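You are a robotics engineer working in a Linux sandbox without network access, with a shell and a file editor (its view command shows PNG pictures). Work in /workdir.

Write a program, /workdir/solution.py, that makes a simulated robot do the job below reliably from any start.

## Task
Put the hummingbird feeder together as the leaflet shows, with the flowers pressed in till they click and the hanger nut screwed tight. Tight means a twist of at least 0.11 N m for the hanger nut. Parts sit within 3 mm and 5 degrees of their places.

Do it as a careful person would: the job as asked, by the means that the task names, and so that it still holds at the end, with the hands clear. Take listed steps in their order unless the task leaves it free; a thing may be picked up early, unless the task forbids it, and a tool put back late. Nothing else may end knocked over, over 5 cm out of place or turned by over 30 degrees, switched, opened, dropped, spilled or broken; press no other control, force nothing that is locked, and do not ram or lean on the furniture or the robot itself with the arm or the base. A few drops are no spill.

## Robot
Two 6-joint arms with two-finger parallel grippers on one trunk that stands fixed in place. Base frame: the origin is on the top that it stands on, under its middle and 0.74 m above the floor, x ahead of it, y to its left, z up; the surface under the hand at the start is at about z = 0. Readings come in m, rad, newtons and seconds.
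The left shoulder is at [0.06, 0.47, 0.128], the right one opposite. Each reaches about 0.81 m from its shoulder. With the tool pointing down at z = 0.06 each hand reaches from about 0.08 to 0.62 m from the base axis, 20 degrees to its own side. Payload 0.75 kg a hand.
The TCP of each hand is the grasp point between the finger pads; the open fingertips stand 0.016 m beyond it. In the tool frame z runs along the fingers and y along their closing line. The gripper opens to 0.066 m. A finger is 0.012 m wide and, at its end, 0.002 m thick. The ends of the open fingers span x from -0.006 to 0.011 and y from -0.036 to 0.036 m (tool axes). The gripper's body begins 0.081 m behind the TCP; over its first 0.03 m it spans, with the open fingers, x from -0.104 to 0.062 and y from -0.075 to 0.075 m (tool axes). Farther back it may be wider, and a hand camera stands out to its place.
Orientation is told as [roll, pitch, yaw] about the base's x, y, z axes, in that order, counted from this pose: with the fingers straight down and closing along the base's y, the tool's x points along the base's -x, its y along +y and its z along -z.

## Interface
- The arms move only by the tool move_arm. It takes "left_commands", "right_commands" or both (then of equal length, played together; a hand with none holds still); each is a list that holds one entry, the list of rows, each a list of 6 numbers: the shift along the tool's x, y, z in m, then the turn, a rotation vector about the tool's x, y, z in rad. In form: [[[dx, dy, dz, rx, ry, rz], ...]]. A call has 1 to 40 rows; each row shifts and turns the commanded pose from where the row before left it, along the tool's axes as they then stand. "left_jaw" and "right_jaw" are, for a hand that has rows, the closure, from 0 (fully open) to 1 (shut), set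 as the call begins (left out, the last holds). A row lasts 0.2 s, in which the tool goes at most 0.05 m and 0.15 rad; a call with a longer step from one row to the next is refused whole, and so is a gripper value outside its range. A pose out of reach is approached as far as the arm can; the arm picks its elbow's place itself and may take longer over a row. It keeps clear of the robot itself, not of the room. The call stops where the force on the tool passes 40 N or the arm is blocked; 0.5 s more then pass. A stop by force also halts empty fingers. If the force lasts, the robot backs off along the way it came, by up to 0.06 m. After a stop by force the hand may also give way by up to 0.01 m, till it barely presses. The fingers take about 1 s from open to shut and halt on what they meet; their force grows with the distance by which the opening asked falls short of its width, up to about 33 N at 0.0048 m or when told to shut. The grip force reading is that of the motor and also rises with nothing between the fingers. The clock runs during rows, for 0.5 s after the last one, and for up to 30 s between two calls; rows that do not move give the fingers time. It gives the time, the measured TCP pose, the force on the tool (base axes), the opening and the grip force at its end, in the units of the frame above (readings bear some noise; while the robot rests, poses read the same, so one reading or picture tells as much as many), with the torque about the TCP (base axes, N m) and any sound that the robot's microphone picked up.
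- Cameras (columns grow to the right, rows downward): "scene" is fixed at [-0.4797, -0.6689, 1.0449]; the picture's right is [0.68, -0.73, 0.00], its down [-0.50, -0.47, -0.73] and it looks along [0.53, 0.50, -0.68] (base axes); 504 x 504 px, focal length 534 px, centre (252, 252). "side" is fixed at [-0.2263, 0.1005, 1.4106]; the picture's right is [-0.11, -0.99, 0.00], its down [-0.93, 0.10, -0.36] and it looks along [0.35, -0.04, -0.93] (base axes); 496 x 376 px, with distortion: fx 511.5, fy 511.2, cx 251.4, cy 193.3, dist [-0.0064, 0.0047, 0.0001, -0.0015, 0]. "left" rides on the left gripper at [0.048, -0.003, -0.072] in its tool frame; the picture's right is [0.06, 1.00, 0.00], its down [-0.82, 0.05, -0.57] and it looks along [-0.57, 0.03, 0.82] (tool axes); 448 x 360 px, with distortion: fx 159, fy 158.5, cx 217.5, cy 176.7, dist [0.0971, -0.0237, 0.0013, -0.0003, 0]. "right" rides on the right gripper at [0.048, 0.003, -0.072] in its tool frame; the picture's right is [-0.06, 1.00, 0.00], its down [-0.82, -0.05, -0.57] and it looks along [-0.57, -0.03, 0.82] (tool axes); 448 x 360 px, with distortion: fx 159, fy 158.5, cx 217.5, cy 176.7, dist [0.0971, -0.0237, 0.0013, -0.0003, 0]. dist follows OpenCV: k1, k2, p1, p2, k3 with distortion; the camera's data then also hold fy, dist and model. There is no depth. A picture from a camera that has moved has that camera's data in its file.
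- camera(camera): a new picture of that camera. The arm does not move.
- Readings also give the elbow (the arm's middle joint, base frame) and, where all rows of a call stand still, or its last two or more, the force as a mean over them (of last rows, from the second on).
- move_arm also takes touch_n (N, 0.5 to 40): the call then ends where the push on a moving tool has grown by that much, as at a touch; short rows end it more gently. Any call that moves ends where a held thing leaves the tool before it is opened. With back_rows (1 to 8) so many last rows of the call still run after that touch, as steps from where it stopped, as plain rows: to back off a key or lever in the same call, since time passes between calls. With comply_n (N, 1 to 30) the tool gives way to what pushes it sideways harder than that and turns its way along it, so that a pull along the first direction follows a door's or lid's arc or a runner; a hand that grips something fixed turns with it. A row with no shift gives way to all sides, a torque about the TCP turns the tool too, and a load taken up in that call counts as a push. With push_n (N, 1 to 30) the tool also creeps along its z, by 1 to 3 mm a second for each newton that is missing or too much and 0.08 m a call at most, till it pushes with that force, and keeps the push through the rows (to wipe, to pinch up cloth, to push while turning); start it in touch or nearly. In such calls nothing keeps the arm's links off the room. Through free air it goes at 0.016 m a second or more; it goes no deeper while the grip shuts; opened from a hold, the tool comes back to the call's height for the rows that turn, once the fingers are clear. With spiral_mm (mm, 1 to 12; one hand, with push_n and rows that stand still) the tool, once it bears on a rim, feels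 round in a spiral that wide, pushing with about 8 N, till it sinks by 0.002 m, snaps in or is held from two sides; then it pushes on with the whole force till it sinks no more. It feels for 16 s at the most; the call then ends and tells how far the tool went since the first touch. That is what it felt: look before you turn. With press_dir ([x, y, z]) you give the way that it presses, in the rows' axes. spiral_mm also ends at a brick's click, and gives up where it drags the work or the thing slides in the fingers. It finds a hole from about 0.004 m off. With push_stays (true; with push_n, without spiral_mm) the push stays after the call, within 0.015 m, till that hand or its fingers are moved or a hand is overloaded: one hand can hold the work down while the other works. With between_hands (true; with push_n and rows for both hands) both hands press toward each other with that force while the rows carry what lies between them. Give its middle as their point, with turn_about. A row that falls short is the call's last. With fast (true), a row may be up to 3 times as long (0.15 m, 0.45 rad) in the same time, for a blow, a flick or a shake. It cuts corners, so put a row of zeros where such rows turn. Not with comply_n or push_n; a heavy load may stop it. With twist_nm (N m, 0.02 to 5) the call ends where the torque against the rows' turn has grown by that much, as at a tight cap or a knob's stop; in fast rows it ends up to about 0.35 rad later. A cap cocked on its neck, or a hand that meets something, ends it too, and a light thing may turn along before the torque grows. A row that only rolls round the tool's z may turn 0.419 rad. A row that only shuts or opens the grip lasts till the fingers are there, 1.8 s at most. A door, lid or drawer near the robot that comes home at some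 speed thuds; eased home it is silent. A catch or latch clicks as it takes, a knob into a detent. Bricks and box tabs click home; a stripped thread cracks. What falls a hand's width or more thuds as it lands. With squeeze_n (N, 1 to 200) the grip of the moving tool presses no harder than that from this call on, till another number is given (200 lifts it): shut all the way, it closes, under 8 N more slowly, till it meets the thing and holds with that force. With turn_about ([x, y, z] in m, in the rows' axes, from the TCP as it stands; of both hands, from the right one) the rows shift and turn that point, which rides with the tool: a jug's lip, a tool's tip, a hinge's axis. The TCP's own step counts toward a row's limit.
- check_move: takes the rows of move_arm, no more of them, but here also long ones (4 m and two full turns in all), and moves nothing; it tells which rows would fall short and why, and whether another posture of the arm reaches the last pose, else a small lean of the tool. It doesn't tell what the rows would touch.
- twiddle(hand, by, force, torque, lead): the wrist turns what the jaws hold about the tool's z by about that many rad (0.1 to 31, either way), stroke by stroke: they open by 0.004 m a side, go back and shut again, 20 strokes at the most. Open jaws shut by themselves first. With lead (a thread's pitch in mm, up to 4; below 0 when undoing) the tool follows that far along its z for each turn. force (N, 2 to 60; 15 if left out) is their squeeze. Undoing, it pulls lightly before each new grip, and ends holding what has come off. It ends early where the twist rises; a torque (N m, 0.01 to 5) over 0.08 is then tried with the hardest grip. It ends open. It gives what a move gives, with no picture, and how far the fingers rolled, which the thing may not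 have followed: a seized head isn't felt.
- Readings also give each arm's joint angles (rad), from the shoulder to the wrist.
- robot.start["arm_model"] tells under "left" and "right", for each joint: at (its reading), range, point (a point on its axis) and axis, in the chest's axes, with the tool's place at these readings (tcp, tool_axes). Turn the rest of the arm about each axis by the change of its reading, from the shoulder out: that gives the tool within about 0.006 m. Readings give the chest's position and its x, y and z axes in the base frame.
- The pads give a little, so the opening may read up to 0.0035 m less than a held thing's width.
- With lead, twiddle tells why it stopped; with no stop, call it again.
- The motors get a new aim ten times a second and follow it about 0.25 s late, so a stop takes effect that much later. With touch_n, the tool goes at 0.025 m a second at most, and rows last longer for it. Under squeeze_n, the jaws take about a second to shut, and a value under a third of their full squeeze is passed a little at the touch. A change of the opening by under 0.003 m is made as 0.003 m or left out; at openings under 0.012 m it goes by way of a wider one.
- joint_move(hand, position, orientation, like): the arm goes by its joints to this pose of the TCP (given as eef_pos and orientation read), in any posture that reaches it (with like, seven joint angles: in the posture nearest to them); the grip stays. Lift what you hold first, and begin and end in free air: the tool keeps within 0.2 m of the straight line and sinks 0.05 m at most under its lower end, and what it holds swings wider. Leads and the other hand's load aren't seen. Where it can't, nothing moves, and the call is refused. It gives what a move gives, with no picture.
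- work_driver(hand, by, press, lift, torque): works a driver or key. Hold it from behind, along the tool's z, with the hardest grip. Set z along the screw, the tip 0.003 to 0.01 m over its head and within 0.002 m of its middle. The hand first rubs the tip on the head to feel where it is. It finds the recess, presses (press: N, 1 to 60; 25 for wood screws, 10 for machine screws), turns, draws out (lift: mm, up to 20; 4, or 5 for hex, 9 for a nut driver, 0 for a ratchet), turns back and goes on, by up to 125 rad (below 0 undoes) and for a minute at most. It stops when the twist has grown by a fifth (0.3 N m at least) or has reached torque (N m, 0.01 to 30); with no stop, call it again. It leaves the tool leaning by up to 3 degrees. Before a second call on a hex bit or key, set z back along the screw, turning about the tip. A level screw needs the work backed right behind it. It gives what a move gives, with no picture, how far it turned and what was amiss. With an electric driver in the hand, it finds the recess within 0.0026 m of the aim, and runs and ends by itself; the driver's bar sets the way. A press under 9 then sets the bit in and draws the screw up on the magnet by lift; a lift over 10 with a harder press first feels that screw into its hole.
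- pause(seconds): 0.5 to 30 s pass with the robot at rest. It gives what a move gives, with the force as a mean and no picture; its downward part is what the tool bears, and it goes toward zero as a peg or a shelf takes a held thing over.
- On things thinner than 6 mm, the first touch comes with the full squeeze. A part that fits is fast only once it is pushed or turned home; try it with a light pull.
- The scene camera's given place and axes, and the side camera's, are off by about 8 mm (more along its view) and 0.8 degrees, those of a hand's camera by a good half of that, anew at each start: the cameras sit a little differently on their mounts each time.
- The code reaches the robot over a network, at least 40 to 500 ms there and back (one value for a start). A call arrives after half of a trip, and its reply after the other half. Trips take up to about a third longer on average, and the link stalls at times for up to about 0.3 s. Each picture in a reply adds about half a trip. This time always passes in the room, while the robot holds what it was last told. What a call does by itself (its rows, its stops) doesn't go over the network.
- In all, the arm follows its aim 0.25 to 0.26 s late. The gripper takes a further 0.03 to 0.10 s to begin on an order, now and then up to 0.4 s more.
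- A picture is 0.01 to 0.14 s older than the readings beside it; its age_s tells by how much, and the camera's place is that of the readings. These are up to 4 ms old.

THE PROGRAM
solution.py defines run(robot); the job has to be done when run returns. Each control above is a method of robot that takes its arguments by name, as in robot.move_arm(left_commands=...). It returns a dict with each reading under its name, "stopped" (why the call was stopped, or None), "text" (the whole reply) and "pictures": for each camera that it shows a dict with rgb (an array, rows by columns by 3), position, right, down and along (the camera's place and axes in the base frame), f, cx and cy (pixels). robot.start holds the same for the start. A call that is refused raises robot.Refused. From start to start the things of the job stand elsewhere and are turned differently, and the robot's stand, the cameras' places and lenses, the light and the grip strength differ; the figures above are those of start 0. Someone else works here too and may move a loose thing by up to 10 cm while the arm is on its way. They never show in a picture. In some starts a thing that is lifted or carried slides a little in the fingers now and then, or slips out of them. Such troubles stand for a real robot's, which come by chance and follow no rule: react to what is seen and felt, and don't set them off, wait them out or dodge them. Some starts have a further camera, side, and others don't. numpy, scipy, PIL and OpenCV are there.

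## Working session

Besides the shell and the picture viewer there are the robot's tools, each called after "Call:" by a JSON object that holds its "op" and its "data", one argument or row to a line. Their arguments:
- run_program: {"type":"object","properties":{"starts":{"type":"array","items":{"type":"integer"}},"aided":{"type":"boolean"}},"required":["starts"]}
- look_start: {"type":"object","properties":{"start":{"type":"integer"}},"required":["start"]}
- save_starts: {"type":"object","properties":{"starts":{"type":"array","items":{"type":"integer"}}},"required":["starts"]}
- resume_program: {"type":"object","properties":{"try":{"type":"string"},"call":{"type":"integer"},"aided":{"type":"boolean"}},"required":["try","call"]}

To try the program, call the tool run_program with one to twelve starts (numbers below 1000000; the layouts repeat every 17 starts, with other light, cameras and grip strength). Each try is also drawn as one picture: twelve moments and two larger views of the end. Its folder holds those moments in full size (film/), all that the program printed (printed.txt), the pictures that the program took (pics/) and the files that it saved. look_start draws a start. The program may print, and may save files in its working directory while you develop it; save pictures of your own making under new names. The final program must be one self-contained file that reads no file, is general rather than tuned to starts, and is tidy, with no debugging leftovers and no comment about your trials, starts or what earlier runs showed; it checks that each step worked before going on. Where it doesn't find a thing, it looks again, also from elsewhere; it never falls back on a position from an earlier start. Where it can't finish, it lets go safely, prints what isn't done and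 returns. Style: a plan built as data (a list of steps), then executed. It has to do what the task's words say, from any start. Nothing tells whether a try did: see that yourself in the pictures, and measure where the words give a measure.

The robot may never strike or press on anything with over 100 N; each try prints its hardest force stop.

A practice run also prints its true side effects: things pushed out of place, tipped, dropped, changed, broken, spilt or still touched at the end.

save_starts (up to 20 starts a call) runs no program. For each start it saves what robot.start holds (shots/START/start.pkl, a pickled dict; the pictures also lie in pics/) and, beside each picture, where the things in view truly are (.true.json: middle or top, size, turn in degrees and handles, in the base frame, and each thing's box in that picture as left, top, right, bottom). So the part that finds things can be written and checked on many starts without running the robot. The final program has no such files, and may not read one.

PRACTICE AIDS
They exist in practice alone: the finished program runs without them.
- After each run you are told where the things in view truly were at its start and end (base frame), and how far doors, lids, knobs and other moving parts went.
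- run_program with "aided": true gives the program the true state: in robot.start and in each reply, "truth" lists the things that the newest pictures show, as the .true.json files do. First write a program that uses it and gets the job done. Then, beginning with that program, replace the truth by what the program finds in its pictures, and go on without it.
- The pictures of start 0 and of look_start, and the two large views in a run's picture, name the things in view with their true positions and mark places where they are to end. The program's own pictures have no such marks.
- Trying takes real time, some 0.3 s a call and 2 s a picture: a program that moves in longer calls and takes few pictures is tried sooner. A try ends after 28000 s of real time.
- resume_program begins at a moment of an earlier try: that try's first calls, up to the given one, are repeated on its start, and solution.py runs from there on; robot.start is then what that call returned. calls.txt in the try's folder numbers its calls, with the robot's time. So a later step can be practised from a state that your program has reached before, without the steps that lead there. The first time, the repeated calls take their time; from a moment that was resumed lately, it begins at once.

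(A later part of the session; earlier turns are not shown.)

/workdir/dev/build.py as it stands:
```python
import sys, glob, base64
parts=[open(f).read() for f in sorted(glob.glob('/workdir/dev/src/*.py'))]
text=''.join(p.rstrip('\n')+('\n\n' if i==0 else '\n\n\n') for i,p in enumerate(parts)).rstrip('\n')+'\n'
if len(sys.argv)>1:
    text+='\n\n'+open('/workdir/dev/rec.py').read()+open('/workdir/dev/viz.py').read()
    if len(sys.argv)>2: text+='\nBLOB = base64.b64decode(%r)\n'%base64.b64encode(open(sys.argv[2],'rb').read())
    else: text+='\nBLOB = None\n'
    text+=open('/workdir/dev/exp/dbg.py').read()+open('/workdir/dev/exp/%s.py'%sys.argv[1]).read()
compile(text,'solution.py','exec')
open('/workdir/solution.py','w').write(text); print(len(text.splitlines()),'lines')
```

```bash
cd /workdir/dev && cat src/85_job.py
```

```text
# ---------------------------------------------------------------- handling the parts

PECKS = [0.6 * MM * np.sqrt(k) * heading(2.4 * k) for k in range(16)]
WRIST_TURN = 2.8
TIGHTENING = 0.17  # N m over the twist of the running nut


class Job:
    """The two arms at work on the feeder."""

    def __init__(self, robot):
        self.robot, self.world = robot, World(robot.start)
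        self.arms = {hand: Arm(robot, self.world, hand) for hand in HANDS}

    def other(self, arm):
        return next(a for a in self.arms.values() if a is not arm)

    def park(self, arm):
        if np.abs(arm.q - PARKED * mirror(arm.hand)).max() > 0.1:
            arm.travel(PARKED * mirror(arm.hand))

    # Looking

    def look_round(self):
        """Finds the parts, the leaflet and the rack, and learns the arms' errors on the way."""
        world, shots, views = self.world, [], []
        for arm in self.arms.values():
            world.observe(arm.rig, self.robot.start['pictures'][arm.hand])
            arm.line(shifted(arm.tool, np.array([-0.03, 0, max(0.28 - pos(arm.tool)[2], 0.01)])), 0.03)
        for arm in self.arms.values():
            self.park(arm)
        for arm in self.arms.values():
            for q in survey_joints(arm.rig):
                arm.steer(between(arm.q, q, 0.06))
                shots.append((arm.rig, arm.snap()))
                world.observe(*shots[-1])
            arm.steer(between(arm.q, PARKED * mirror(arm.hand), 0.06))
        for rig, data in shots:
            picture = world.observe(rig, data)
            views.append((rig.camera(), picture))
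        for arm in self.arms.values():
            arm.take(arm.reply)
        find_fixtures(world, views)

    def views(self, point, far, count):
        """Looks at a point from several sides, one after another."""
        world, taken = self.world, []
        options = [(arm, q) for arm in self.arms.values() for q in view_joints(Space(world, arm.rig, parked=True), point, far)]
        for _ in range(min(count, len(options))):
            def cost(option):
                arm, q = option
                way = unit(pos(arm.rig.chain(q)[2] @ arm.rig.eye()) - point)
                alike = max((way @ seen for seen in taken), default=0)
                return np.linalg.norm((q - arm.q) * JOINT_LEVERS) + 4 * max(alike - 0.5, 0)

            arm, q = min(options, key=cost)
            self.look_from(arm, q)
            taken.append(unit(pos(arm.rig.camera()) - point))
            yield arm

    def look_from(self, arm, q):
        self.park(self.other(arm))
        arm.travel(q)
        arm.look()

    def find(self, thing):
        """Looks from one place after another till a part is found: round where it was last, then all over the table."""
        if thing.sure:
            return
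        near = thing.place() if thing.known else np.zeros(3)
        if thing.known and any(thing.sure for _ in self.views(near, 0.24, 3)):
            return
        for arm in sorted(self.arms.values(), key=lambda arm: np.linalg.norm(arm.rig.shoulder - near)):
            for q in survey_joints(arm.rig):
                if Space(self.world, arm.rig, parked=True).clearance(q, arm.balls()) > 0.015:
                    self.look_from(arm, q)
                    if thing.sure:
                        return
        raise Setback(f"the {thing.kind} isn't to be seen")

    # Taking and letting go

    def approach(self, thing, seat):
        """Brings a hand before a part and looks at it; gives the arm, its grasp and the seat that it can serve."""
        target, seen_by = seat, None
        for _ in range(7):
            if not thing.sure:
                self.find(thing)
                target, seen_by = seat, None
            _, hand, T = best_pick(self.world, thing, seat)
            if hand:
                target = seat
            elif target is not seat:
                _, hand, T = best_pick(self.world, thing, target)
            if not hand and thing.holder is None and thing.kind != 'basin':
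                target = best_stopover(self.world, thing, seat)
                _, hand, T = best_pick(self.world, thing, target)
            if not hand:
                break
            arm = self.arms[hand]
            off = arm.miss(backed(T))
            if arm is seen_by and np.linalg.norm(off[:3]) < 0.02 and np.linalg.norm(off[3:]) < 0.25:
                return arm, T, target
            self.park(self.other(arm))
            arm.travel(arm.rig.joints_for(backed(T)), jaw=1 - opening_for(thing.kind) / FULL_OPENING)
            picture = arm.look()
            if thing.kind != 'basin':
                self.world.recheck(arm.rig, picture, thing)
                thing.misses = int(thing.match is None)
            seen_by = arm
        raise Setback(f"the {thing.kind} can't be got at")

    def grip(self, thing, seat):
        """Closes a hand on a part; gives the arm and the seat to go to."""
        arm, T, target = self.approach(thing, seat)
        arm.open(opening_for(thing.kind))
        arm.line(backed(T, 0.015))
        arm.settle(backed(T, 0.015), 2 * MM, PAD)
        arm.line(T, 0.006)
        arm.settle(T, 1.2 * MM, PAD, tries=4)
        arm.shut()
        if not arm.filled(thing.kind):
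            self.let_go(arm, thing)
            arm.look()
            raise Setback(f"the {thing.kind} wasn't gripped")
        local = inv(arm.tool) @ thing.world()
        local = shifted(local, -apply(local, UP * FITS[thing.kind].grip) * [0, 1, 0])
        jolt = spread([1.5 * MM, 1.5 * MM, 0.8 * MM], [0.02, 0.02, 0.15], rot(arm.tool).T)
        self.world.put(thing, arm.rig, arm.tool @ local, pivoted(jolt, pos(local) - PAD))
        return arm, target

    def check_hold(self, arm, thing):
        """Sees how a part sits in the fingers."""
        arm.look()
        if not arm.filled(thing.kind):
            raise Setback(f'the {thing.kind} slipped out of the fingers')

    def lift(self, arm, thing):
        """Raises a part off the table, or off the rod."""
        height = max(LIFT, (ROD_TOP + 0.015 - thing.floor()) * on_rod(self.world, thing))
        arm.line(shifted(arm.tool, UP * height), 0.01)
        self.check_hold(arm, thing)

    def let_go(self, arm, thing):
        arm.open(opening_for(thing.kind, 0.012))
        arm.line(backed(arm.tool), 0.012)

    def put_down(self, arm, thing, frame):
        """Lowers a part on to the table and leaves it there."""
        T = frame @ inv(thing.local)
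        arm.line(shifted(T, UP * 0.008), 0.008)
        arm.settle(shifted(T, UP * 0.008), MM, PAD, tries=3)
        arm.line(shifted(T, -UP * 0.003), 0.003, free=False)
        self.world.put(thing, None, thing.shape.resting(thing.place(), rot(frame)), table_spread(thing.shape, rot(frame), 0.003, 0.1))
        self.let_go(arm, thing)
        picture = arm.look()
        if thing.kind != 'basin':
            self.world.recheck(arm.rig, picture, thing)

    # Carrying

    def seated_tool(self, arm, thing, seat):
        """Which of a seat's frames is best for the part as it is held."""
        merit = seat.rate(Space(self.world, arm.rig, [thing]), thing.kind, seat.frames @ inv(thing.local))
        if thing.kind == 'cover' and seat.final:
            merit[np.arange(len(merit)) % (len(SPINS) // 5) > 0] -= 1.5
        if not np.isfinite(merit).any():
            raise Setback(f"the {thing.kind} can't be put in its place as it is held")
        return merit.argmax()

    def sight(self, arm, thing, above, target):
        """Looks at a part past the one in the hand, from as near a pose of the tool as will do."""
        rig = arm.rig
        hidden = 1 - np.uint8(arm.picture.blocked)
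        blank(hidden, rig.lens, apply(inv(rig.eye()) @ thing.local, thing.shape.hull))
        shifts = np.array([far * heading(spin) + UP * up for far in (0.03, 0.06, 0.1, 0.15, 0.2, 0.25)
                           for spin in SPINS[::2] for up in (-0.08, -0.04, 0.01, 0.06)])
        tools = shifted(above, shifts)
        uv = rig.lens.project(apply(inv(tools @ rig.eye()) @ target.world(), target.shape.hull[target.shape.hull[:, 2] < 0.03][::3]))
        share = (rig.lens.inside(uv, 12) * sample(hidden, uv)).mean(1)
        q = rig.joints_for(tools)
        merit = np.minimum(share, 0.8) - 2 * np.linalg.norm(shifts, axis=1)
        merit[~in_range(q, 0.05) | (Space(self.world, rig).clearance(q, arm.balls()) < 0.02)] = -np.inf
        if np.isfinite(merit).any():
            arm.travel(q[merit.argmax()])
        self.check_hold(arm, thing)

    def carry(self, arm, thing, seat):
        """Brings a part over its seat, after a look at the feeder; gives the part's pose in the seat."""
        world = self.world
        for look in range(2):
            seat = seat_of(world, thing.kind) if seat.final else seat
            k = self.seated_tool(arm, thing, seat)
            above = shifted(seat.frames[k], UP * seat.rise) @ inv(thing.local)
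            if look or not seat.final:
                break
            self.sight(arm, thing, above, world['basin'])
        arm.travel(arm.rig.joints_for(above))
        self.check_hold(arm, thing)
        return (seat_of(world, thing.kind) if seat.final else seat).frames[k]

    def move_feeder(self, shift):
        """Lifts the feeder a little by its rod, and shifts or turns it."""
        basin = self.world['basin']
        arm, _ = self.grip(basin, shift)
        start = basin.world()
        motions = shift.motions(pos(start), easing(max(np.linalg.norm(shift.by) / 0.008, abs(shift.spin) / 0.07)))
        lifted = shifted(arm.tool, UP * shift.rise)
        arm.line(lifted, 0.004)
        arm.steer(arm.rig.joints_for(motions @ lifted))
        self.check_hold(arm, basin)
        self.put_down(arm, basin, basin.shape.resting(basin.place(), rot(squared(basin))))

    def bring(self, thing):
        """Brings a part over its seat on the feeder, if need be by way of the table; gives the arm and the seat's frame."""
        for _ in range(7):
            self.find(thing)
            self.find(self.world['basin'])
            shift = best_shift(self.world, thing, EASY if thing.kind == 'flower' else 0)
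            if shift:
                self.move_feeder(shift)
                continue
            arm, seat = self.grip(thing, seat_of(self.world, thing.kind))
            self.lift(arm, thing)
            frame = self.carry(arm, thing, seat)
            if seat.final:
                return arm, frame
            self.put_down(arm, thing, frame)
        raise Setback(f"the {thing.kind} doesn't get to the feeder")

    # Fitting

    def enter(self, arm, thing, frame, rim):
        """Feels a part past a rim at some height over its seat: it pecks lightly here and there till it goes down freely."""
        point, T = apply(thing.local, UP * FITS[thing.kind].mouth), frame @ inv(thing.local)
        for peck in PECKS:
            level = shifted(T, peck + axis_of(frame) * rim)
            arm.line(shifted(level, UP * 0.0025), 0.006)
            arm.settle(shifted(level, UP * 0.0025), 0.7 * MM, point, tries=3)
            for aim, needed in ((0.008, 0.003), (0.013, min(0.0075, rim - 0.003))):
                arm.line(shifted(level, -UP * aim), 0.003, free=False)
                depth = arm.miss(level, point)[2]
                if not arm.filled(thing.kind):
                    raise Setback(f'the {thing.kind} slipped out of the fingers')
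                if depth < needed:
                    rim -= 0.7 * np.clip(depth, -0.003, 0.004)
                    break
            else:
                return
        raise Setback(f"the {thing.kind} doesn't go in")

    def descend(self, arm, thing, frame):
        """Takes a part down into its seat, a little at a time so that it can't press hard on the way."""
        point, T = apply(thing.local, UP * FITS[thing.kind].mouth), frame @ inv(thing.local)

        def height():
            return -arm.miss(T, point)[2]

        for rim in [rim for rim in rims(thing.kind) if rim < height() + 0.004] + [0.0]:
            for stop in np.arange(rim + 0.006, height() - 0.008, 0.02)[::-1]:
                arm.line(shifted(T, axis_of(frame) * stop), 0.008)
                if height() > stop + 0.007:
                    self.enter(arm, thing, frame, height())
            if rim:
                self.enter(arm, thing, frame, rim)
        if height() > 0.002:
            arm.line(shifted(T, -UP * 0.004), 0.003, free=False)

    def leave(self, arm, thing, holder, frame):
        """Leaves a part in its seat, and looks at it there."""
        T = pose(np.r_[pos(frame)[:2], pos(thing.world())[2]], rot(squared(thing)))
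        self.world.put(thing, holder, T, spread([0.8 * MM, 0.8 * MM, 2.5 * MM], [0.02, 0.02, 0.05]))
        self.let_go(arm, thing)
        arm.look()

    def stack(self, kind):
        """Slides a part down the rod."""
        thing = self.world[kind]
        arm, frame = self.bring(thing)
        self.descend(arm, thing, frame)
        self.leave(arm, thing, self.world['basin'], frame)

    def push_home(self, arm, point):
        """Presses ever harder till there is a click."""
        q, at = arm.q.copy(), apply(arm.tool, point)
        for force in (7, 12, 17, 22, 28):
            if 'snap' in arm.sounds or not arm.press(force, point, q) or np.linalg.norm((apply(arm.tool, point) - at)[:2]) > 0.004:
                break
        arm.press(0, point)
        return 'snap' in arm.sounds

    def poke(self, flower):
        """Presses a flower that sits loose in its hole with the shut fingertips."""
        arm, T, _ = self.approach(flower, Seat(spun(flower.world()), 0.027))
        tip = min(FINGER_ENDS, key=lambda end: apply(T, end)[2])
        T = pose(apply(flower.world(), UP * flower.shape.height) - rot(T) @ tip, rot(T))
        arm.shut()
        arm.sounds = ''
        arm.line(shifted(T, UP * 0.006))
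        arm.settle(shifted(T, UP * 0.006), MM, tip, tries=3)
        arm.line(shifted(T, -UP * 0.004), 0.003, free=False)
        flower.done = self.push_home(arm, tip)
        arm.line(backed(shifted(T, UP * 0.008)))
        arm.look()

    def plant(self):
        """Presses one more flower into the cover."""
        world, cover = self.world, self.world['cover']
        flower = min((t for t in world.all_of('flower') if not t.done),
                     key=lambda t: np.linalg.norm(t.place() - cover.place()) + (not t.sure) * 0.2 if t.known else 9)
        if flower.sure and seated(flower):
            return self.poke(flower)
        if flower.holder is cover:
            world.release(flower)
        arm, frame = self.bring(flower)
        arm.sounds = ''
        self.descend(arm, flower, frame)
        flower.done = self.push_home(arm, pos(flower.local))
        self.leave(arm, flower, cover, frame)

    def make_room(self):
        """Moves the feeder to where a hand can turn the nut from straight above."""
        self.find(self.world['basin'])
        shift = best_shift(self.world, self.world['nut'], EASY)
        if shift:
            self.move_feeder(shift)

    def stroke(self, arm, nut, twists):
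        """Takes the nut afresh and turns it as far as the wrist goes, in small steps near its seat; true once it is tight."""
        pad = PAD * [0, 1, 1]
        arm.open(opening_for('nut', 0.013))
        arm.roll(-WRIST_TURN - arm.aim[5])
        arm.look()
        R = swing(axis_of(arm.tool), -UP) @ rot(arm.tool)
        arm.settle(pose(apply(nut.world(), UP * FITS['nut'].grip) - R @ pad, R), MM, pad, tries=4)
        arm.shut()
        if not arm.filled('nut'):
            raise Setback("the nut wasn't gripped")
        arm.press(5, pad)
        rise = 0
        while arm.aim[5] < WRIST_TURN - 0.05 and rise < TIGHTENING:
            step = min(0.08 if rise > 0.07 else 1.4 if pos(nut.local)[2] > NUT_HOME + 0.0025 else 0.28, WRIST_TURN - arm.aim[5])
            twists.append(arm.roll(step))
            rise = twists[-1] - np.percentile(twists, 35)
            nut.local = shifted(nut.local, -UP * min(step * PITCH / (2 * np.pi), max(pos(nut.local)[2] - NUT_HOME, 0)))
        arm.press(0, pad)
        return rise >= TIGHTENING

    def screw(self):
        """Sets the nut on the rod and turns it down till it is tight."""
        world, nut = self.world, self.world['nut']
        if nut.holder is None:
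            arm, frame = self.bring(nut)
            self.descend(arm, nut, frame)
            arm.press(0, PAD)
            world.put(nut, world['basin'], frame, spread([0.3 * MM, 0.3 * MM, 0.5 * MM], 0.005))
        else:
            arm, T, _ = self.approach(nut, seat_of(world, 'nut'))
            arm.line(T, 0.008)
        twists = []
        nut.done = any(self.stroke(arm, nut, twists) for _ in range(12))
        self.let_go(arm, nut)
        arm.look()

    # Setbacks and checks

    def recover(self):
        """Frees the hands after a setback: a part still held is set down, one that has slipped is taken for lost."""
        for arm in self.arms.values():
            thing = arm.load
            if thing and not arm.filled(thing.kind):
                self.world.lose(thing, landings(self.world, thing))
            elif thing and thing.kind == 'basin':
                self.put_down(arm, thing, thing.shape.resting(thing.place(), rot(squared(thing))))
            elif thing:
                self.lift(arm, thing)
                self.put_down(arm, thing, self.carry(arm, thing, spare_seat(self.world, thing)))
            if Space(self.world, arm.rig).clearance(arm.q, arm.balls()) < 0.01 or thing and thing.misses:
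                arm.open(min(max(arm.rig.opening + 0.012, opening_for(thing.kind, 0.012) if thing else 0), FULL_OPENING))
                arm.line(backed(arm.tool))

    def inspect(self):
        """Looks at the finished feeder from two sides, and takes the hands away."""
        list(self.views(self.world['basin'].place(), 0.26, 2))
        self.clear_hands()

    def clear_hands(self):
        for arm in self.arms.values():
            self.park(arm)

    def planted(self):
        return sum(flower.done for flower in self.world.all_of('flower'))
```

```bash
cd /workdir/dev && python3 build.py strip && cat exp/strip.py exp/dbg.py
```

```text
2304 lines
def after_run():
    J = JOB; nut = J.world['nut']
    if not nut.done: return
    arm, T, _ = J.approach(nut, seat_of(J.world, 'nut')); arm.line(T, 0.008)
    pad = PAD * [0, 1, 1]
    arm.open(opening_for('nut', 0.013)); arm.roll(-WRIST_TURN - arm.aim[5]); arm.look()
    R = swing(axis_of(arm.tool), -UP) @ rot(arm.tool)
    arm.settle(pose(apply(nut.world(), UP * FITS['nut'].grip) - R @ pad, R), MM, pad, tries=4); arm.shut()
    for push in (5, 12, 22):
        arm.press(push, pad); log = []
        for k in range(14):
            tw = arm.roll(0.1); t = {o['name'][:8]: o for o in ROBOT.truth}
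            log.append('%d/%d,%d' % (tw * 1e3, t['hanger n']['yaw'], t['feeder b']['yaw']))
        note('STRIP', push, ' '.join(log))
def mm(v): return np.round(np.asarray(v) * 1e3, 1)
DETAIL = None
def note(*a):
    global DETAIL
    if DETAIL is None: DETAIL = open('detail.txt', 'w') if type(ROBOT.robot).__name__ != 'Replay' else __import__('sys').stdout
    DETAIL.write('#%d ' % ROBOT.n + ' '.join(str(x) for x in a) + '\n'); DETAIL.flush()
def tell(t):
    T = t.local
    if T is None: return t.kind + ' unknown'
    return '%s@%s p%s tilt %.1f az %.0f spin %.1f sup %s' % (t.kind, getattr(t.holder, 'kind', getattr(t.holder, 'hand', 'table')), mm(pos(T)), tilt_of(t.world()) / DEG, azimuth(axis_of(t.world())) / DEG,
        wrap(azimuth(T[:3, 0]), FIFTH) / DEG, t.match and '%.2f/%.2f' % (t.match.support, t.match.view))
def true_of(t):
    c = [o for o in ROBOT.truth or [] if NAME.get(o['name']) == t.kind]
    if not c or not t.known: return ''
    p = apply(t.world(), UP * t.shape.height / 2); o = min(c, key=lambda o: np.linalg.norm(p - o['centre']))
    return 'TRUE %s foot %s tilt %s' % (mm(o['centre']).astype(int).tolist(), o['foot_top_z'][0], o['tilt'])
def wrap_method(cls, name, after):
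    f = getattr(cls, name)
    def g(s, *a, **k):
        r = f(s, *a, **k); after(s, r, *a, **k); return r
    setattr(cls, name, g)
def after_look(a, pic):
    R = a.robot
    if R.file: cv2.imwrite('v%04d_%s.jpg' % (R.n, a.hand), draw(a.world, a.rig, pic)[..., ::-1])
    note('look', a.hand, 'w%.1f' % (a.rig.opening * 1e3), ' '.join('%s%.2f' % (t.kind[:2], t.match.support) for t in a.world.things if t.match), 'MISS', ','.join(t.kind[:2] + '?' * (not t.known) for t in a.world.things if t.misses or not t.known), tell(a.load) + ' ' + true_of(a.load) if a.load else '')
wrap_method(Arm, 'look', after_look)
wrap_method(Job, 'approach', lambda j, r, t, seat: note('APPROACH', tell(t), true_of(t), r[0].hand, 'pitch %.0f' % (np.arctan2(r[1][2, 0], -r[1][2, 2]) / DEG), 'final', getattr(r[2], 'final', r[2]), 'q', r[0].q.round(2)))
wrap_method(Job, 'leave', lambda j, r, arm, t, *a: note('LEFT', tell(t), true_of(t)))
wrap_method(Job, 'put_down', lambda j, r, arm, t, *a: note('PUT', tell(t), true_of(t)))
wrap_method(Job, 'look_round', lambda j, r: note('SURVEY', compare(j.world, ROBOT.start.get('truth') or []), [t.kind for t in j.world.things if not t.sure], {k: mm(pos(f.T)) for k, f in j.world.fixtures.items()}))
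_enter = Job.enter
def enter(J, arm, thing, frame, rim):
    f = Arm.line; log = []
    def line(a, goal, *x, **k):
        r = f(a, goal, *x, **k)
        if k.get('free') is False: log.append('%s' % ' '.join('%.1f' % v for v in mm(apply(thing.world(), UP * FITS[thing.kind].mouth) - apply(frame, UP * (FITS[thing.kind].mouth + rim)))))
        return r
    Arm.line = line
    try: _enter(J, arm, thing, frame, rim)
    finally: Arm.line = f; note('ENTER %s rim %.1f: %d pecks %s' % (thing.kind, rim * 1e3, len(log), ' | '.join(log)))
Job.enter = enter
wrap_method(Arm, 'press', lambda a, r, force, point, about=None: note('  press %s' % force, r, mm(apply(a.tool, point)), 'F', a.reading('force')))
_stroke = Job.stroke
def stroke(J, arm, nut, twists):
    n = len(twists)
    try: return _stroke(J, arm, nut, twists)
    finally: note('STROKE', ' '.join('%d' % (1e3 * v) for v in twists[n:]), tell(nut), true_of(nut), [o['yaw'] for o in ROBOT.truth or [] if 'basin' in o['name']])
Job.stroke = stroke
_attempt = attempt
def attempt(action, *arguments):
    def act(*a):
        try: action(*a)
        except Setback as e: note('SETBACK', e, [f.name for f in traceback.extract_tb(e.__traceback__)][1:]); print('#%d' % ROBOT.n, end=' '); raise
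    return _attempt(act, *arguments)
_carry_out = carry_out
def carry_out(job, step):
    t0, c0 = time.time(), time.process_time(); r = _carry_out(job, step)
    note('STEP', step.name, r, 't', ROBOT.last.get('time'), 'real %.0f cpu %.0f' % (time.time() - t0, time.process_time() - c0))
    if ROBOT.file: open('cp_%02d.bin' % PLAN.index(step), 'wb').write(freeze(job))
    global JOB; JOB = job
    return r
_run = run
def run(robot):
    global ROBOT
    ROBOT = Recorder(robot); _run(ROBOT); after_run()
def after_run(): pass
def resumed(robot):
    global ROBOT
    ROBOT = robot = Recorder(robot); J = thaw(BLOB, robot)
    return robot, J, J.world
```

Call:
{"op": "run_program", "data": {
  "starts": [0,2,3,4],
  "aided": true
}}

```text
start 0: the program ran to its end; ended at 1062 s after 759 calls; force stops 1, the hardest at 42 N; side effects: feeder moat is still touched; feeder hanger is still touched; picture: runs/026_start0/film.png
truly, at the start (base frame, m): feeder basin middle [0.361, 0.019, 0.097], turned -89.0 degrees; feeder cover middle [0.384, 0.259, 0.014], turned -126.0 degrees; nectar tube middle [0.229, 0.282, 0.043], turned -33.0 degrees; tube stopper middle [0.214, 0.419, 0.009], turned 100.0 degrees; rain shade middle [0.513, -0.276, 0.021], turned 132.0 degrees; ant moat middle [0.167, -0.239, 0.011], turned 109.0 degrees; feeding flower middle [0.18, -0.147, 0.013], turned 135.0 degrees; feeding flower middle [0.17, -0.326, 0.013], turned -78.0 degrees; feeding flower middle [0.365, -0.368, 0.013], turned -115.0 degrees; feeding flower middle [0.504, -0.061, 0.013], turned -59.0 degrees; feeding flower middle [0.322, -0.294, 0.013], turned -163.0 degrees; hanger nut middle [0.278, -0.418, 0.014], turned -64.0 degrees; flower rack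 middle [0.26, -0.185, 0.011], turned -90.0 degrees; leaflet middle [0.628, 0.24, 0.133], turned -93.0 degrees
truly, at the end (base frame, m): feeder basin middle [0.332, 0.074, 0.097], turned -25.0 degrees; feeder cover middle [0.332, 0.074, 0.032], turned -94.0 degrees; nectar tube middle [0.331, 0.074, 0.073], turned 39.0 degrees; tube stopper middle [0.331, 0.075, 0.117], turned -122.0 degrees; rain shade middle [0.332, 0.075, 0.139], turned 20.0 degrees; ant moat middle [0.332, 0.075, 0.17], turned -170.0 degrees; feeding flower middle [0.343, 0.027, 0.033], turned 44.0 degrees; feeding flower middle [0.35, 0.118, 0.033], turned -55.0 degrees; feeding flower middle [0.295, 0.105, 0.033], turned -41.0 degrees; feeding flower middle [0.38, 0.07, 0.033], turned 46.0 degrees; feeding flower middle [0.291, 0.048, 0.033], turned -95.0 degrees; hanger nut middle [0.331, 0.075, 0.2], turned -40.0 degrees; flower rack middle [0.26, -0.185, 0.011], turned -90.0 degrees; leaflet middle [0.628, 0.24, 0.133], turned -93.0 degrees
Not seen in place: stopper

start 2: the program ran to its end; ended at 241 s after 108 calls; force stops 0; side effects: none; picture: runs/026_start2/film.png
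truly, at the start (base frame, m): feeder basin middle [0.287, 0.017, 0.097], turned -161.0 degrees; feeder cover middle [0.219, 0.345, 0.014], turned 105.0 degrees; nectar tube middle [0.16, 0.188, 0.043], turned -91.0 degrees; tube stopper middle [0.401, 0.265, 0.009], turned 75.0 degrees; rain shade middle [0.373, -0.202, 0.021], turned -177.0 degrees; ant moat middle [0.038, -0.301, 0.011], turned 105.0 degrees; feeding flower middle [0.302, -0.409, 0.013], turned -107.0 degrees; feeding flower middle [0.321, -0.49, 0.013], turned -35.0 degrees; feeding flower middle [0.122, -0.247, 0.013], turned -5.0 degrees; feeding flower middle [0.11, -0.328, 0.013], turned 92.0 degrees; feeding flower middle [0.251, -0.498, 0.013], turned 71.0 degrees; hanger nut middle [0.238, -0.442, 0.014], turned -28.0 degrees; flower rack middle [0.21, -0.235, 0.011], turned -90.0 degrees; leaflet middle [0.595, 0.149, 0.133], turned -87.0 degrees
truly, at the end (base frame, m): feeder basin middle [0.288, 0.018, 0.097], turned -161.0 degrees; feeder cover middle [0.289, 0.018, 0.033], turned 128.0 degrees; nectar tube middle [0.16, 0.188, 0.043], turned -91.0 degrees; tube stopper middle [0.401, 0.265, 0.009], turned 75.0 degrees; rain shade middle [0.373, -0.202, 0.021], turned -177.0 degrees; ant moat middle [0.038, -0.301, 0.011], turned 105.0 degrees; feeding flower middle [0.302, -0.409, 0.013], turned -107.0 degrees; feeding flower middle [0.321, -0.49, 0.013], turned -35.0 degrees; feeding flower middle [0.119, -0.292, 0.009], turned 49.0 degrees; feeding flower middle [0.11, -0.328, 0.013], turned 92.0 degrees; feeding flower middle [0.251, -0.498, 0.013], turned 71.0 degrees; hanger nut middle [0.238, -0.442, 0.014], turned -28.0 degrees; flower rack middle [0.21, -0.235, 0.011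], turned -90.0 degrees
#107 Setback: no grasp takes the flower to its place
#107 Setback: no grasp takes the flower to its place
#107 Setback: no grasp takes the flower to its place
#107 Setback: no grasp takes the flower to its place
#107 Setback: no grasp takes the flower to its place
#107 Setback: no grasp takes the flower to its place
Not done: press in flower 1 of 5; press in flower 2 of 5; press in flower 3 of 5; press in flower 4 of 5; press in flower 5 of 5; put the tube into the collar; put the stopper into the tube; put the rain shade on; put the ant moat on; screw the hanger nut tight

start 3: the program ran to its end; ended at 1123 s after 766 calls; force stops 0; side effects: feeder moat is still touched; feeder hanger is still touched; picture: runs/026_start3/film.png
truly, at the start (base frame, m): feeder basin middle [0.394, -0.065, 0.097], turned -75.0 degrees; feeder cover middle [0.167, 0.26, 0.014], turned -112.0 degrees; nectar tube middle [0.344, 0.299, 0.043], turned -81.0 degrees; tube stopper middle [0.355, 0.139, 0.009], turned 0.0 degrees; rain shade middle [0.53, -0.296, 0.021], turned -103.0 degrees; ant moat middle [0.063, -0.231, 0.011], turned 80.0 degrees; feeding flower middle [0.31, -0.394, 0.013], turned 168.0 degrees; feeding flower middle [0.321, -0.524, 0.013], turned -73.0 degrees; feeding flower middle [0.47, -0.444, 0.013], turned -168.0 degrees; feeding flower middle [0.205, -0.186, 0.013], turned 91.0 degrees; feeding flower middle [0.342, -0.327, 0.013], turned -167.0 degrees; hanger nut middle [0.412, -0.507, 0.014], turned -11.0 degrees; flower rack middle [0.26, -0.285, 0.011], turned -90.0 degrees; leaflet middle [0.651, 0.09, 0.133], turned -87.0 degrees
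truly, at the end (base frame, m): feeder basin middle [0.388, -0.138, 0.097], turned -2.0 degrees; feeder cover middle [0.387, -0.137, 0.032], turned 69.0 degrees; nectar tube middle [0.388, -0.137, 0.073], turned -99.0 degrees; tube stopper middle [0.387, -0.138, 0.117], turned -175.0 degrees; rain shade middle [0.387, -0.138, 0.139], turned 145.0 degrees; ant moat middle [0.386, -0.138, 0.17], turned 164.0 degrees; feeding flower middle [0.433, -0.125, 0.033], turned -175.0 degrees; feeding flower middle [0.389, -0.09, 0.033], turned -61.0 degrees; feeding flower middle [0.413, -0.178, 0.033], turned 74.0 degrees; feeding flower middle [0.357, -0.175, 0.033], turned -35.0 degrees; feeding flower middle [0.342, -0.12, 0.033], turned 24.0 degrees; hanger nut middle [0.387, -0.138, 0.2], turned 62.0 degrees; flower rack middle [0.26, -0.285, 0.011], turned -90.0 degrees; leaflet middle [0.651, 0.09, 0.133], turned -87.0 degrees
The feeder is put together.

start 4: the program crashed; ended at 1063 s after 646 calls; force stops 0; side effects: feeder moat is still touched; picture: runs/026_start4/film.png
truly, at the start (base frame, m): feeder basin middle [0.267, 0.026, 0.097], turned -89.0 degrees; feeder cover middle [0.205, 0.286, 0.014], turned 9.0 degrees; nectar tube middle [0.226, 0.453, 0.043], turned 165.0 degrees; tube stopper middle [0.344, 0.294, 0.009], turned -90.0 degrees; rain shade middle [0.557, -0.24, 0.021], turned -175.0 degrees; ant moat middle [0.435, -0.453, 0.011], turned 94.0 degrees; feeding flower middle [0.111, -0.286, 0.013], turned -57.0 degrees; feeding flower middle [0.136, -0.054, 0.013], turned 146.0 degrees; feeding flower middle [0.257, -0.14, 0.013], turned 54.0 degrees; feeding flower middle [0.196, -0.452, 0.013], turned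 -114.0 degrees; feeding flower middle [0.397, -0.14, 0.013], turned -94.0 degrees; hanger nut middle [0.303, -0.382, 0.014], turned -46.0 degrees; leaflet middle [0.539, 0.147, 0.133], turned -88.0 degrees; flower rack middle [0.287, -0.223, 0.011], turned -99.0 degrees
truly, at the end (base frame, m): feeder basin middle [0.271, 0.028, 0.097], turned -101.0 degrees; feeder cover middle [0.271, 0.03, 0.032], turned 115.0 degrees; nectar tube middle [0.271, 0.029, 0.073], turned 156.0 degrees; tube stopper middle [0.271, 0.028, 0.117], turned 43.0 degrees; rain shade middle [0.271, 0.029, 0.139], turned 173.0 degrees; ant moat middle [0.272, 0.029, 0.17], turned -179.0 degrees; feeding flower middle [0.238, 0.065, 0.033], turned 13.0 degrees; feeding flower middle [0.294, 0.072, 0.033], turned 143.0 degrees; feeding flower middle [0.277, -0.018, 0.033], turned 157.0 degrees; feeding flower middle [0.318, 0.021, 0.033], turned -179.0 degrees; feeding flower middle [0.228, 0.009, 0.033], turned -178.0 degrees; hanger nut middle [0.271, 0.029, 0.2], turned -50.0 degrees; leaflet middle [0.539, 0.147, 0.133], turned -88.0 degrees; flower rack middle [0.287, -0.223, 0.011], turned -99.0 degrees
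The feeder is put together.
Traceback (most recent call last):
  File "solution.py", line 2285, in run
    ROBOT = Recorder(robot); _run(ROBOT); after_run()
                                          ~~~~~~~~~^^
  File "solution.py", line 2302, in after_run
    tw = arm.roll(0.1); t = {o['name'][:8]: o for o in ROBOT.truth}
  File "solution.py", line 1318, in roll
    raise Setback(f'the {self.hand} wrist was stopped')
<run_path>.Setback: the left wrist was stopped
```

```bash
cd /workdir/runs; for s in 0 3 4; do echo "== $s"; grep -E "STEP|STROKE|STRIP|SETBACK|SURVEY" 026_start$s/detail.txt | cut -c1-330; done
```

```text
== 0
#56 STEP find the parts True t 111.0 real 69 cpu 10
#100 STEP put the cover on the basin True t 173.5 real 55 cpu 2
#129 STEP press in flower 1 of 5 True t 215.7 real 39 cpu 3
#160 STEP press in flower 2 of 5 True t 258.6 real 41 cpu 3
#191 STEP press in flower 3 of 5 True t 300.4 real 44 cpu 3
#243 STEP press in flower 4 of 5 True t 370.5 real 85 cpu 5
#309 STEP press in flower 5 of 5 True t 476.5 real 117 cpu 6
#354 STEP put the tube into the collar True t 538.0 real 78 cpu 2
#390 STEP put the stopper into the tube True t 590.5 real 90 cpu 2
#428 STEP put the rain shade on True t 653.4 real 81 cpu 3
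#449 STEP move the feeder within reach from above True t 679.5 real 41 cpu 3
#489 STEP put the ant moat on True t 733.0 real 74 cpu 2
#555 STROKE 83 109 60 109 nut@basin p[  0.2   0.2 187.2] tilt 0.1 az 110 spin 6.0 sup 0.96/1.00 TRUE [329, 72, 206] foot 0.187 tilt 0 [57.0]
#568 STROKE 70 84 61 60 nut@basin p[  0.3   0.4 186.4] tilt 0.1 az 111 spin 6.0 sup 0.97/1.00 TRUE [329, 72, 205] foot 0.186 tilt 0 [57.0]
#581 STROKE 55 65 31 91 nut@basin p[  0.3   0.4 185.7] tilt 0.2 az 113 spin 6.0 sup 0.97/1.00 TRUE [328, 72, 204] foot 0.185 tilt 0 [57.0]
#593 STROKE 81 70 38 73 nut@basin p[  0.3   0.4 184.9] tilt 0.2 az 110 spin 6.0 sup 0.94/1.00 TRUE [329, 72, 203] foot 0.184 tilt 0 [57.0]
#613 STROKE 82 75 81 30 102 94 58 41 78 47 56 92 nut@basin p[  0.3   0.5 184. ] tilt 0.2 az 110 spin 6.0 sup 0.95/1.00 TRUE [329, 71, 202] foot 0.183 tilt 0 [57.0]
#643 STROKE 39 53 93 50 81 72 66 51 66 88 45 64 61 69 68 91 63 74 96 115 nut@basin p[  0.3   0.5 183.3] tilt 0.2 az 111 spin 6.0 sup 0.97/1.00 TRUE [328, 72, 201] foot 0.183 tilt 0 [57.0]
#674 STROKE 47 95 59 89 59 37 113 102 69 82 83 62 68 78 45 96 58 65 116 89 nut@basin p[  0.3   0.5 182.4] tilt 0.2 az 109 spin 6.0 sup 0.95/1.00 TRUE [328, 71, 200] foot 0.182 tilt 0 [56.0]
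#692 STROKE 59 192 137 89 134 155 135 259 nut@basin p[  0.3   0.5 182.3] tilt 0.3 az 107 spin 6.0 sup 0.94/1.00 TRUE [328, 72, 200] foot 0.182 tilt 0 [56.0]
#696 STEP screw the hanger nut tight True t 989.9 real 548 cpu 11
#705 STEP look the feeder over True t 1011.3 real 15 cpu 1
#729 STRIP 5 161/168,56 87/167,56 299/163,55 404/159,52 435/154,47 121/148,44 235/143,44 498/138,42 431/133,37 454/127,31 413/121,25 412/116,20 395/110,14 472/105,9
#744 STRIP 12 109/99,9 79/94,9 87/88,9 95/82,9 71/76,9 123/71,9 124/65,9 90/59,9 111/53,9 92/48,9 130/42,9 103/36,9 111/30,9 153/25,9
#759 STRIP 22 117/18,9 119/12,9 92/6,9 102/1,9 140/-5,9 606/-7,9 665/-8,7 823/-12,3 830/-15,0 898/-20,-5 910/-26,-10 782/-31,-16 919/-35,-20 892/-40,-25
== 3
#56 STEP find the parts True t 116.9 real 76 cpu 12
#130 STEP put the cover on the basin True t 220.5 real 100 cpu 3
#161 STEP press in flower 1 of 5 True t 278.0 real 48 cpu 3
#193 STEP press in flower 2 of 5 True t 322.1 real 39 cpu 4
#220 STEP press in flower 3 of 5 True t 363.5 real 42 cpu 4
#274 STEP press in flower 4 of 5 True t 443.1 real 83 cpu 6
#323 STEP press in flower 5 of 5 True t 517.5 real 92 cpu 5
#376 STEP put the tube into the collar True t 597.6 real 85 cpu 2
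#414 STEP put the stopper into the tube True t 651.0 real 72 cpu 2
#448 STEP put the rain shade on True t 705.4 real 55 cpu 2
#469 STEP move the feeder within reach from above True t 734.9 real 47 cpu 4
#502 STEP put the ant moat on True t 781.7 real 60 cpu 2
#572 STROKE 58 109 64 80 nut@basin p[ -0.3  -0.1 186.8] tilt 0.0 az 169 spin 18.0 sup 0.78/1.00 TRUE [393, -143, 206] foot 0.187 tilt 0 [69.0]
#584 STROKE 98 112 84 91 nut@basin p[ -0.4  -0.  186.1] tilt 0.1 az 166 spin 18.0 sup 0.82/1.00 TRUE [392, -143, 205] foot 0.186 tilt 0 [69.0]
#597 STROKE 110 78 86 79 nut@basin p[ -0.4  -0.  185.5] tilt 0.1 az 164 spin 18.0 sup 0.74/1.00 TRUE [392, -143, 204] foot 0.185 tilt 0 [69.0]
#608 STROKE 90 56 113 80 nut@basin p[ -0.4   0.  184.8] tilt 0.2 az 165 spin 18.0 sup 0.77/1.00 TRUE [392, -143, 203] foot 0.184 tilt 0 [69.0]
#623 STROKE 94 82 62 75 38 91 117 74 nut@basin p[ -0.5  -0.  184.1] tilt 0.2 az 168 spin 18.0 sup 0.83/1.00 TRUE [392, -143, 202] foot 0.183 tilt 0 [69.0]
#650 STROKE 84 89 71 128 66 100 80 89 71 69 89 97 70 72 113 68 79 75 92 109 nut@basin p[ -0.5  -0.  183.4] tilt 0.2 az 169 spin 18.0 sup 0.79/0.86 TRUE [392, -143, 201] foot 0.183 tilt 0 [69.0]
#678 STROKE 89 87 67 99 61 108 59 92 132 59 75 77 89 137 54 54 106 74 101 114 nut@basin p[ -0.5  -0.  182.6] tilt 0.2 az 170 spin 18.0 sup 0.82/1.00 TRUE [391, -143, 200] foot 0.182 tilt 0 [69.0]
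#695 STROKE 81 108 99 149 116 241 304 nut@basin p[ -0.5   0.  182.5] tilt 0.2 az 167 spin 18.0 sup 0.78/0.86 TRUE [391, -142, 200] foot 0.182 tilt 0 [68.0]
#699 STEP screw the hanger nut tight True t 1044.9 real 540 cpu 14
#709 STEP look the feeder over True t 1065.9 real 14 cpu 1
#736 STRIP 5 325/-99,67 186/-99,67 201/-99,67 280/-101,65 396/-106,61 462/-110,57 449/-114,56 497/-120,56 295/-126,55 413/-131,51 473/-137,46 410/-143,40 390/-148,34 369/-154,28
#751 STRIP 12 103/-159,28 141/-166,28 135/-171,28 132/-177,28 109/177,28 84/172,28 106/166,28 107/160,28 120/154,28 108/149,28 89/142,28 250/137,28 173/131,28 183/126,28
#766 STRIP 22 107/119,28 128/113,28 146/107,28 119/101,28 97/95,28 419/92,28 650/92,28 775/89,25 714/85,21 767/81,17 879/78,15 814/73,10 897/68,4 756/62,-2
== 4
#56 STEP find the parts True t 121.8 real 74 cpu 10
#98 STEP put the cover on the basin True t 196.1 real 69 cpu 3
#127 STEP press in flower 1 of 5 True t 249.7 real 45 cpu 5
#159 STEP press in flower 2 of 5 True t 316.1 real 56 cpu 4
#190 STEP press in flower 3 of 5 True t 368.7 real 42 cpu 3
#219 STEP press in flower 4 of 5 True t 414.2 real 38 cpu 2
#251 STEP press in flower 5 of 5 True t 467.9 real 46 cpu 3
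#288 STEP put the tube into the collar True t 533.0 real 55 cpu 3
#327 STEP put the stopper into the tube True t 589.9 real 70 cpu 2
#368 STEP put the rain shade on True t 653.4 real 66 cpu 2
#368 STEP move the feeder within reach from above True t 653.4 real 0 cpu 0
#399 STEP put the ant moat on True t 699.3 real 48 cpu 2
#468 STROKE 60 42 95 90 nut@basin p[ -0.2   1.1 189. ] tilt 0.5 az 104 spin 30.0 sup 0.95/1.00 TRUE [265, 30, 206] foot 0.187 tilt 0 [-90.0]
#480 STROKE 59 49 78 28 nut@basin p[ -0.3   1.5 187.9] tilt 0.8 az 102 spin 30.0 sup 0.90/1.00 TRUE [264, 31, 205] foot 0.186 tilt 0 [-90.0]
#492 STROKE 61 42 34 63 nut@basin p[ -0.3   1.7 187. ] tilt 0.9 az 111 spin 30.0 sup 0.88/1.00 TRUE [264, 31, 204] foot 0.185 tilt 0 [-90.0]
#504 STROKE 58 82 79 92 nut@basin p[ -0.3   1.8 186. ] tilt 1.1 az 110 spin 30.1 sup 0.91/1.00 TRUE [264, 30, 203] foot 0.184 tilt 0 [-90.0]
#518 STROKE 22 94 75 52 nut@basin p[ -0.4   1.7 185.1] tilt 1.2 az 107 spin 30.0 sup 0.91/1.00 TRUE [264, 30, 202] foot 0.183 tilt 0 [-91.0]
#536 STROKE 119 59 57 91 52 71 72 102 nut@basin p[ -0.5   1.6 184.2] tilt 1.2 az 104 spin 29.9 sup 0.96/1.00 TRUE [265, 30, 201] foot 0.183 tilt 0 [-91.0]
#563 STROKE 38 91 107 61 78 72 50 81 99 89 41 50 58 31 34 34 57 81 69 93 nut@basin p[ -0.5   1.5 183.3] tilt 1.2 az 105 spin 29.8 sup 0.94/1.00 TRUE [265, 30, 200] foot 0.182 tilt 0 [-91.0]
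#579 STROKE 76 106 142 80 224 88 268 nut@basin p[ -0.5   1.5 183. ] tilt 1.3 az 104 spin 29.1 sup 0.90/1.00 TRUE [265, 30, 200] foot 0.182 tilt 0 [-91.0]
#583 STEP screw the hanger nut tight True t 977.8 real 457 cpu 12
#592 STEP look the feeder over True t 1001.7 real 14 cpu 1
#617 STRIP 5 253/83,-91 293/77,-91 362/72,-91 333/66,-91 382/64,-93 348/59,-93 340/56,-93 119/54,-93 147/53,-93 359/53,-93 106/48,-94 381/44,-94 438/40,-97 421/38,-97
#632 STRIP 12 91/33,-97 108/27,-97 90/21,-98 109/15,-98 99/10,-98 130/4,-98 112/-2,-98 72/-8,-98 101/-13,-98 130/-19,-98 151/-25,-98 82/-31,-98 112/-36,-98 91/-42,-98
```

```bash
cd /workdir/runs; cat 026_start2/detail.txt | cut -c1-260 | tail -40; ls 026_start2 | head -50
```

```text
#56 STEP find the parts True t 118.1 real 77 cpu 11
#59 look left w65.9 co0.93 MISS  
#59 APPROACH cover@table p[225.6 342.2  -0.2] tilt 0.0 az -29 spin -21.2 sup 0.93/0.88 TRUE [219, 345, 14] foot 0.0 tilt 0 left pitch 42 final True q [ 0.01  0.03  2.35 -0.49  1.34 -0.59]
#66 look left w56.0 co0.88 tu0.90 MISS  cover@left p[-12.8   0.6  28.7] tilt 0.5 az -132 spin -33.1 sup 0.88/0.71 TRUE [217, 347, 54] foot 0.039 tilt 1
#71 look left w56.0 ba0.92 co0.80 MISS  cover@left p[-12.8   0.7  29. ] tilt 0.5 az -120 spin -33.0 sup 0.80/0.74 TRUE [187, 191, 139] foot 0.125 tilt 1
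#75 look left w56.0 co0.84 sh0.99 st0.82 MISS  cover@left p[-13.    0.7  29. ] tilt 0.2 az 46 spin -33.0 sup 0.84/0.72 TRUE [289, 18, 219] foot 0.206 tilt 0
#79 ENTER cover rim 167.6: 2 pecks -0.9 0.1 -9.4 | -1.4 -0.1 -14.3
#90 ENTER cover rim 149.6: 3 pecks 0.7 -1.3 0.4 | -1.5 -0.4 -6.6 | -0.7 -0.4 -11.7
#99 ENTER cover rim 7.3: 2 pecks 0.2 0.9 -7.7 | 1.0 -0.4 -8.4
#103 look left w65.9 ba0.84 co0.90 sh0.96 MISS  
#103 LEFT cover@basin p[ 1.   0.1 18.8] tilt 0.2 az -60 spin -17.5 sup 0.90/0.79 TRUE [289, 18, 33] foot 0.019 tilt 0
#103 STEP put the cover on the basin True t 186.7 real 64 cpu 2
#107 look right w48.0 mo0.94 fl0.70 fl0.90 MISS  
#107 SETBACK no grasp takes the flower to its place ['plant', 'bring', 'grip', 'g', 'approach', 'best_stopover']
#107 SETBACK no grasp takes the flower to its place ['plant', 'bring', 'grip', 'g', 'approach', 'best_stopover']
#107 SETBACK no grasp takes the flower to its place ['plant', 'bring', 'grip', 'g', 'approach', 'best_stopover']
#107 SETBACK no grasp takes the flower to its place ['plant', 'bring', 'grip', 'g', 'approach', 'best_stopover']
#107 SETBACK no grasp takes the flower to its place ['plant', 'bring', 'grip', 'g', 'approach', 'best_stopover']
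#107 SETBACK no grasp takes the flower to its place ['plant', 'bring', 'grip', 'g', 'approach', 'best_stopover']
#107 STEP press in flower 1 of 5 False t 202.3 real 268 cpu 259
calls.txt
cp_00.bin
cp_01.bin
cp_02.bin
detail.txt
film
film.png
log.pkl
pics
printed.txt
solution.py
v0059_left.jpg
v0066_left.jpg
v0071_left.jpg
v0075_left.jpg
v0103_left.jpg
v0107_right.jpg
```

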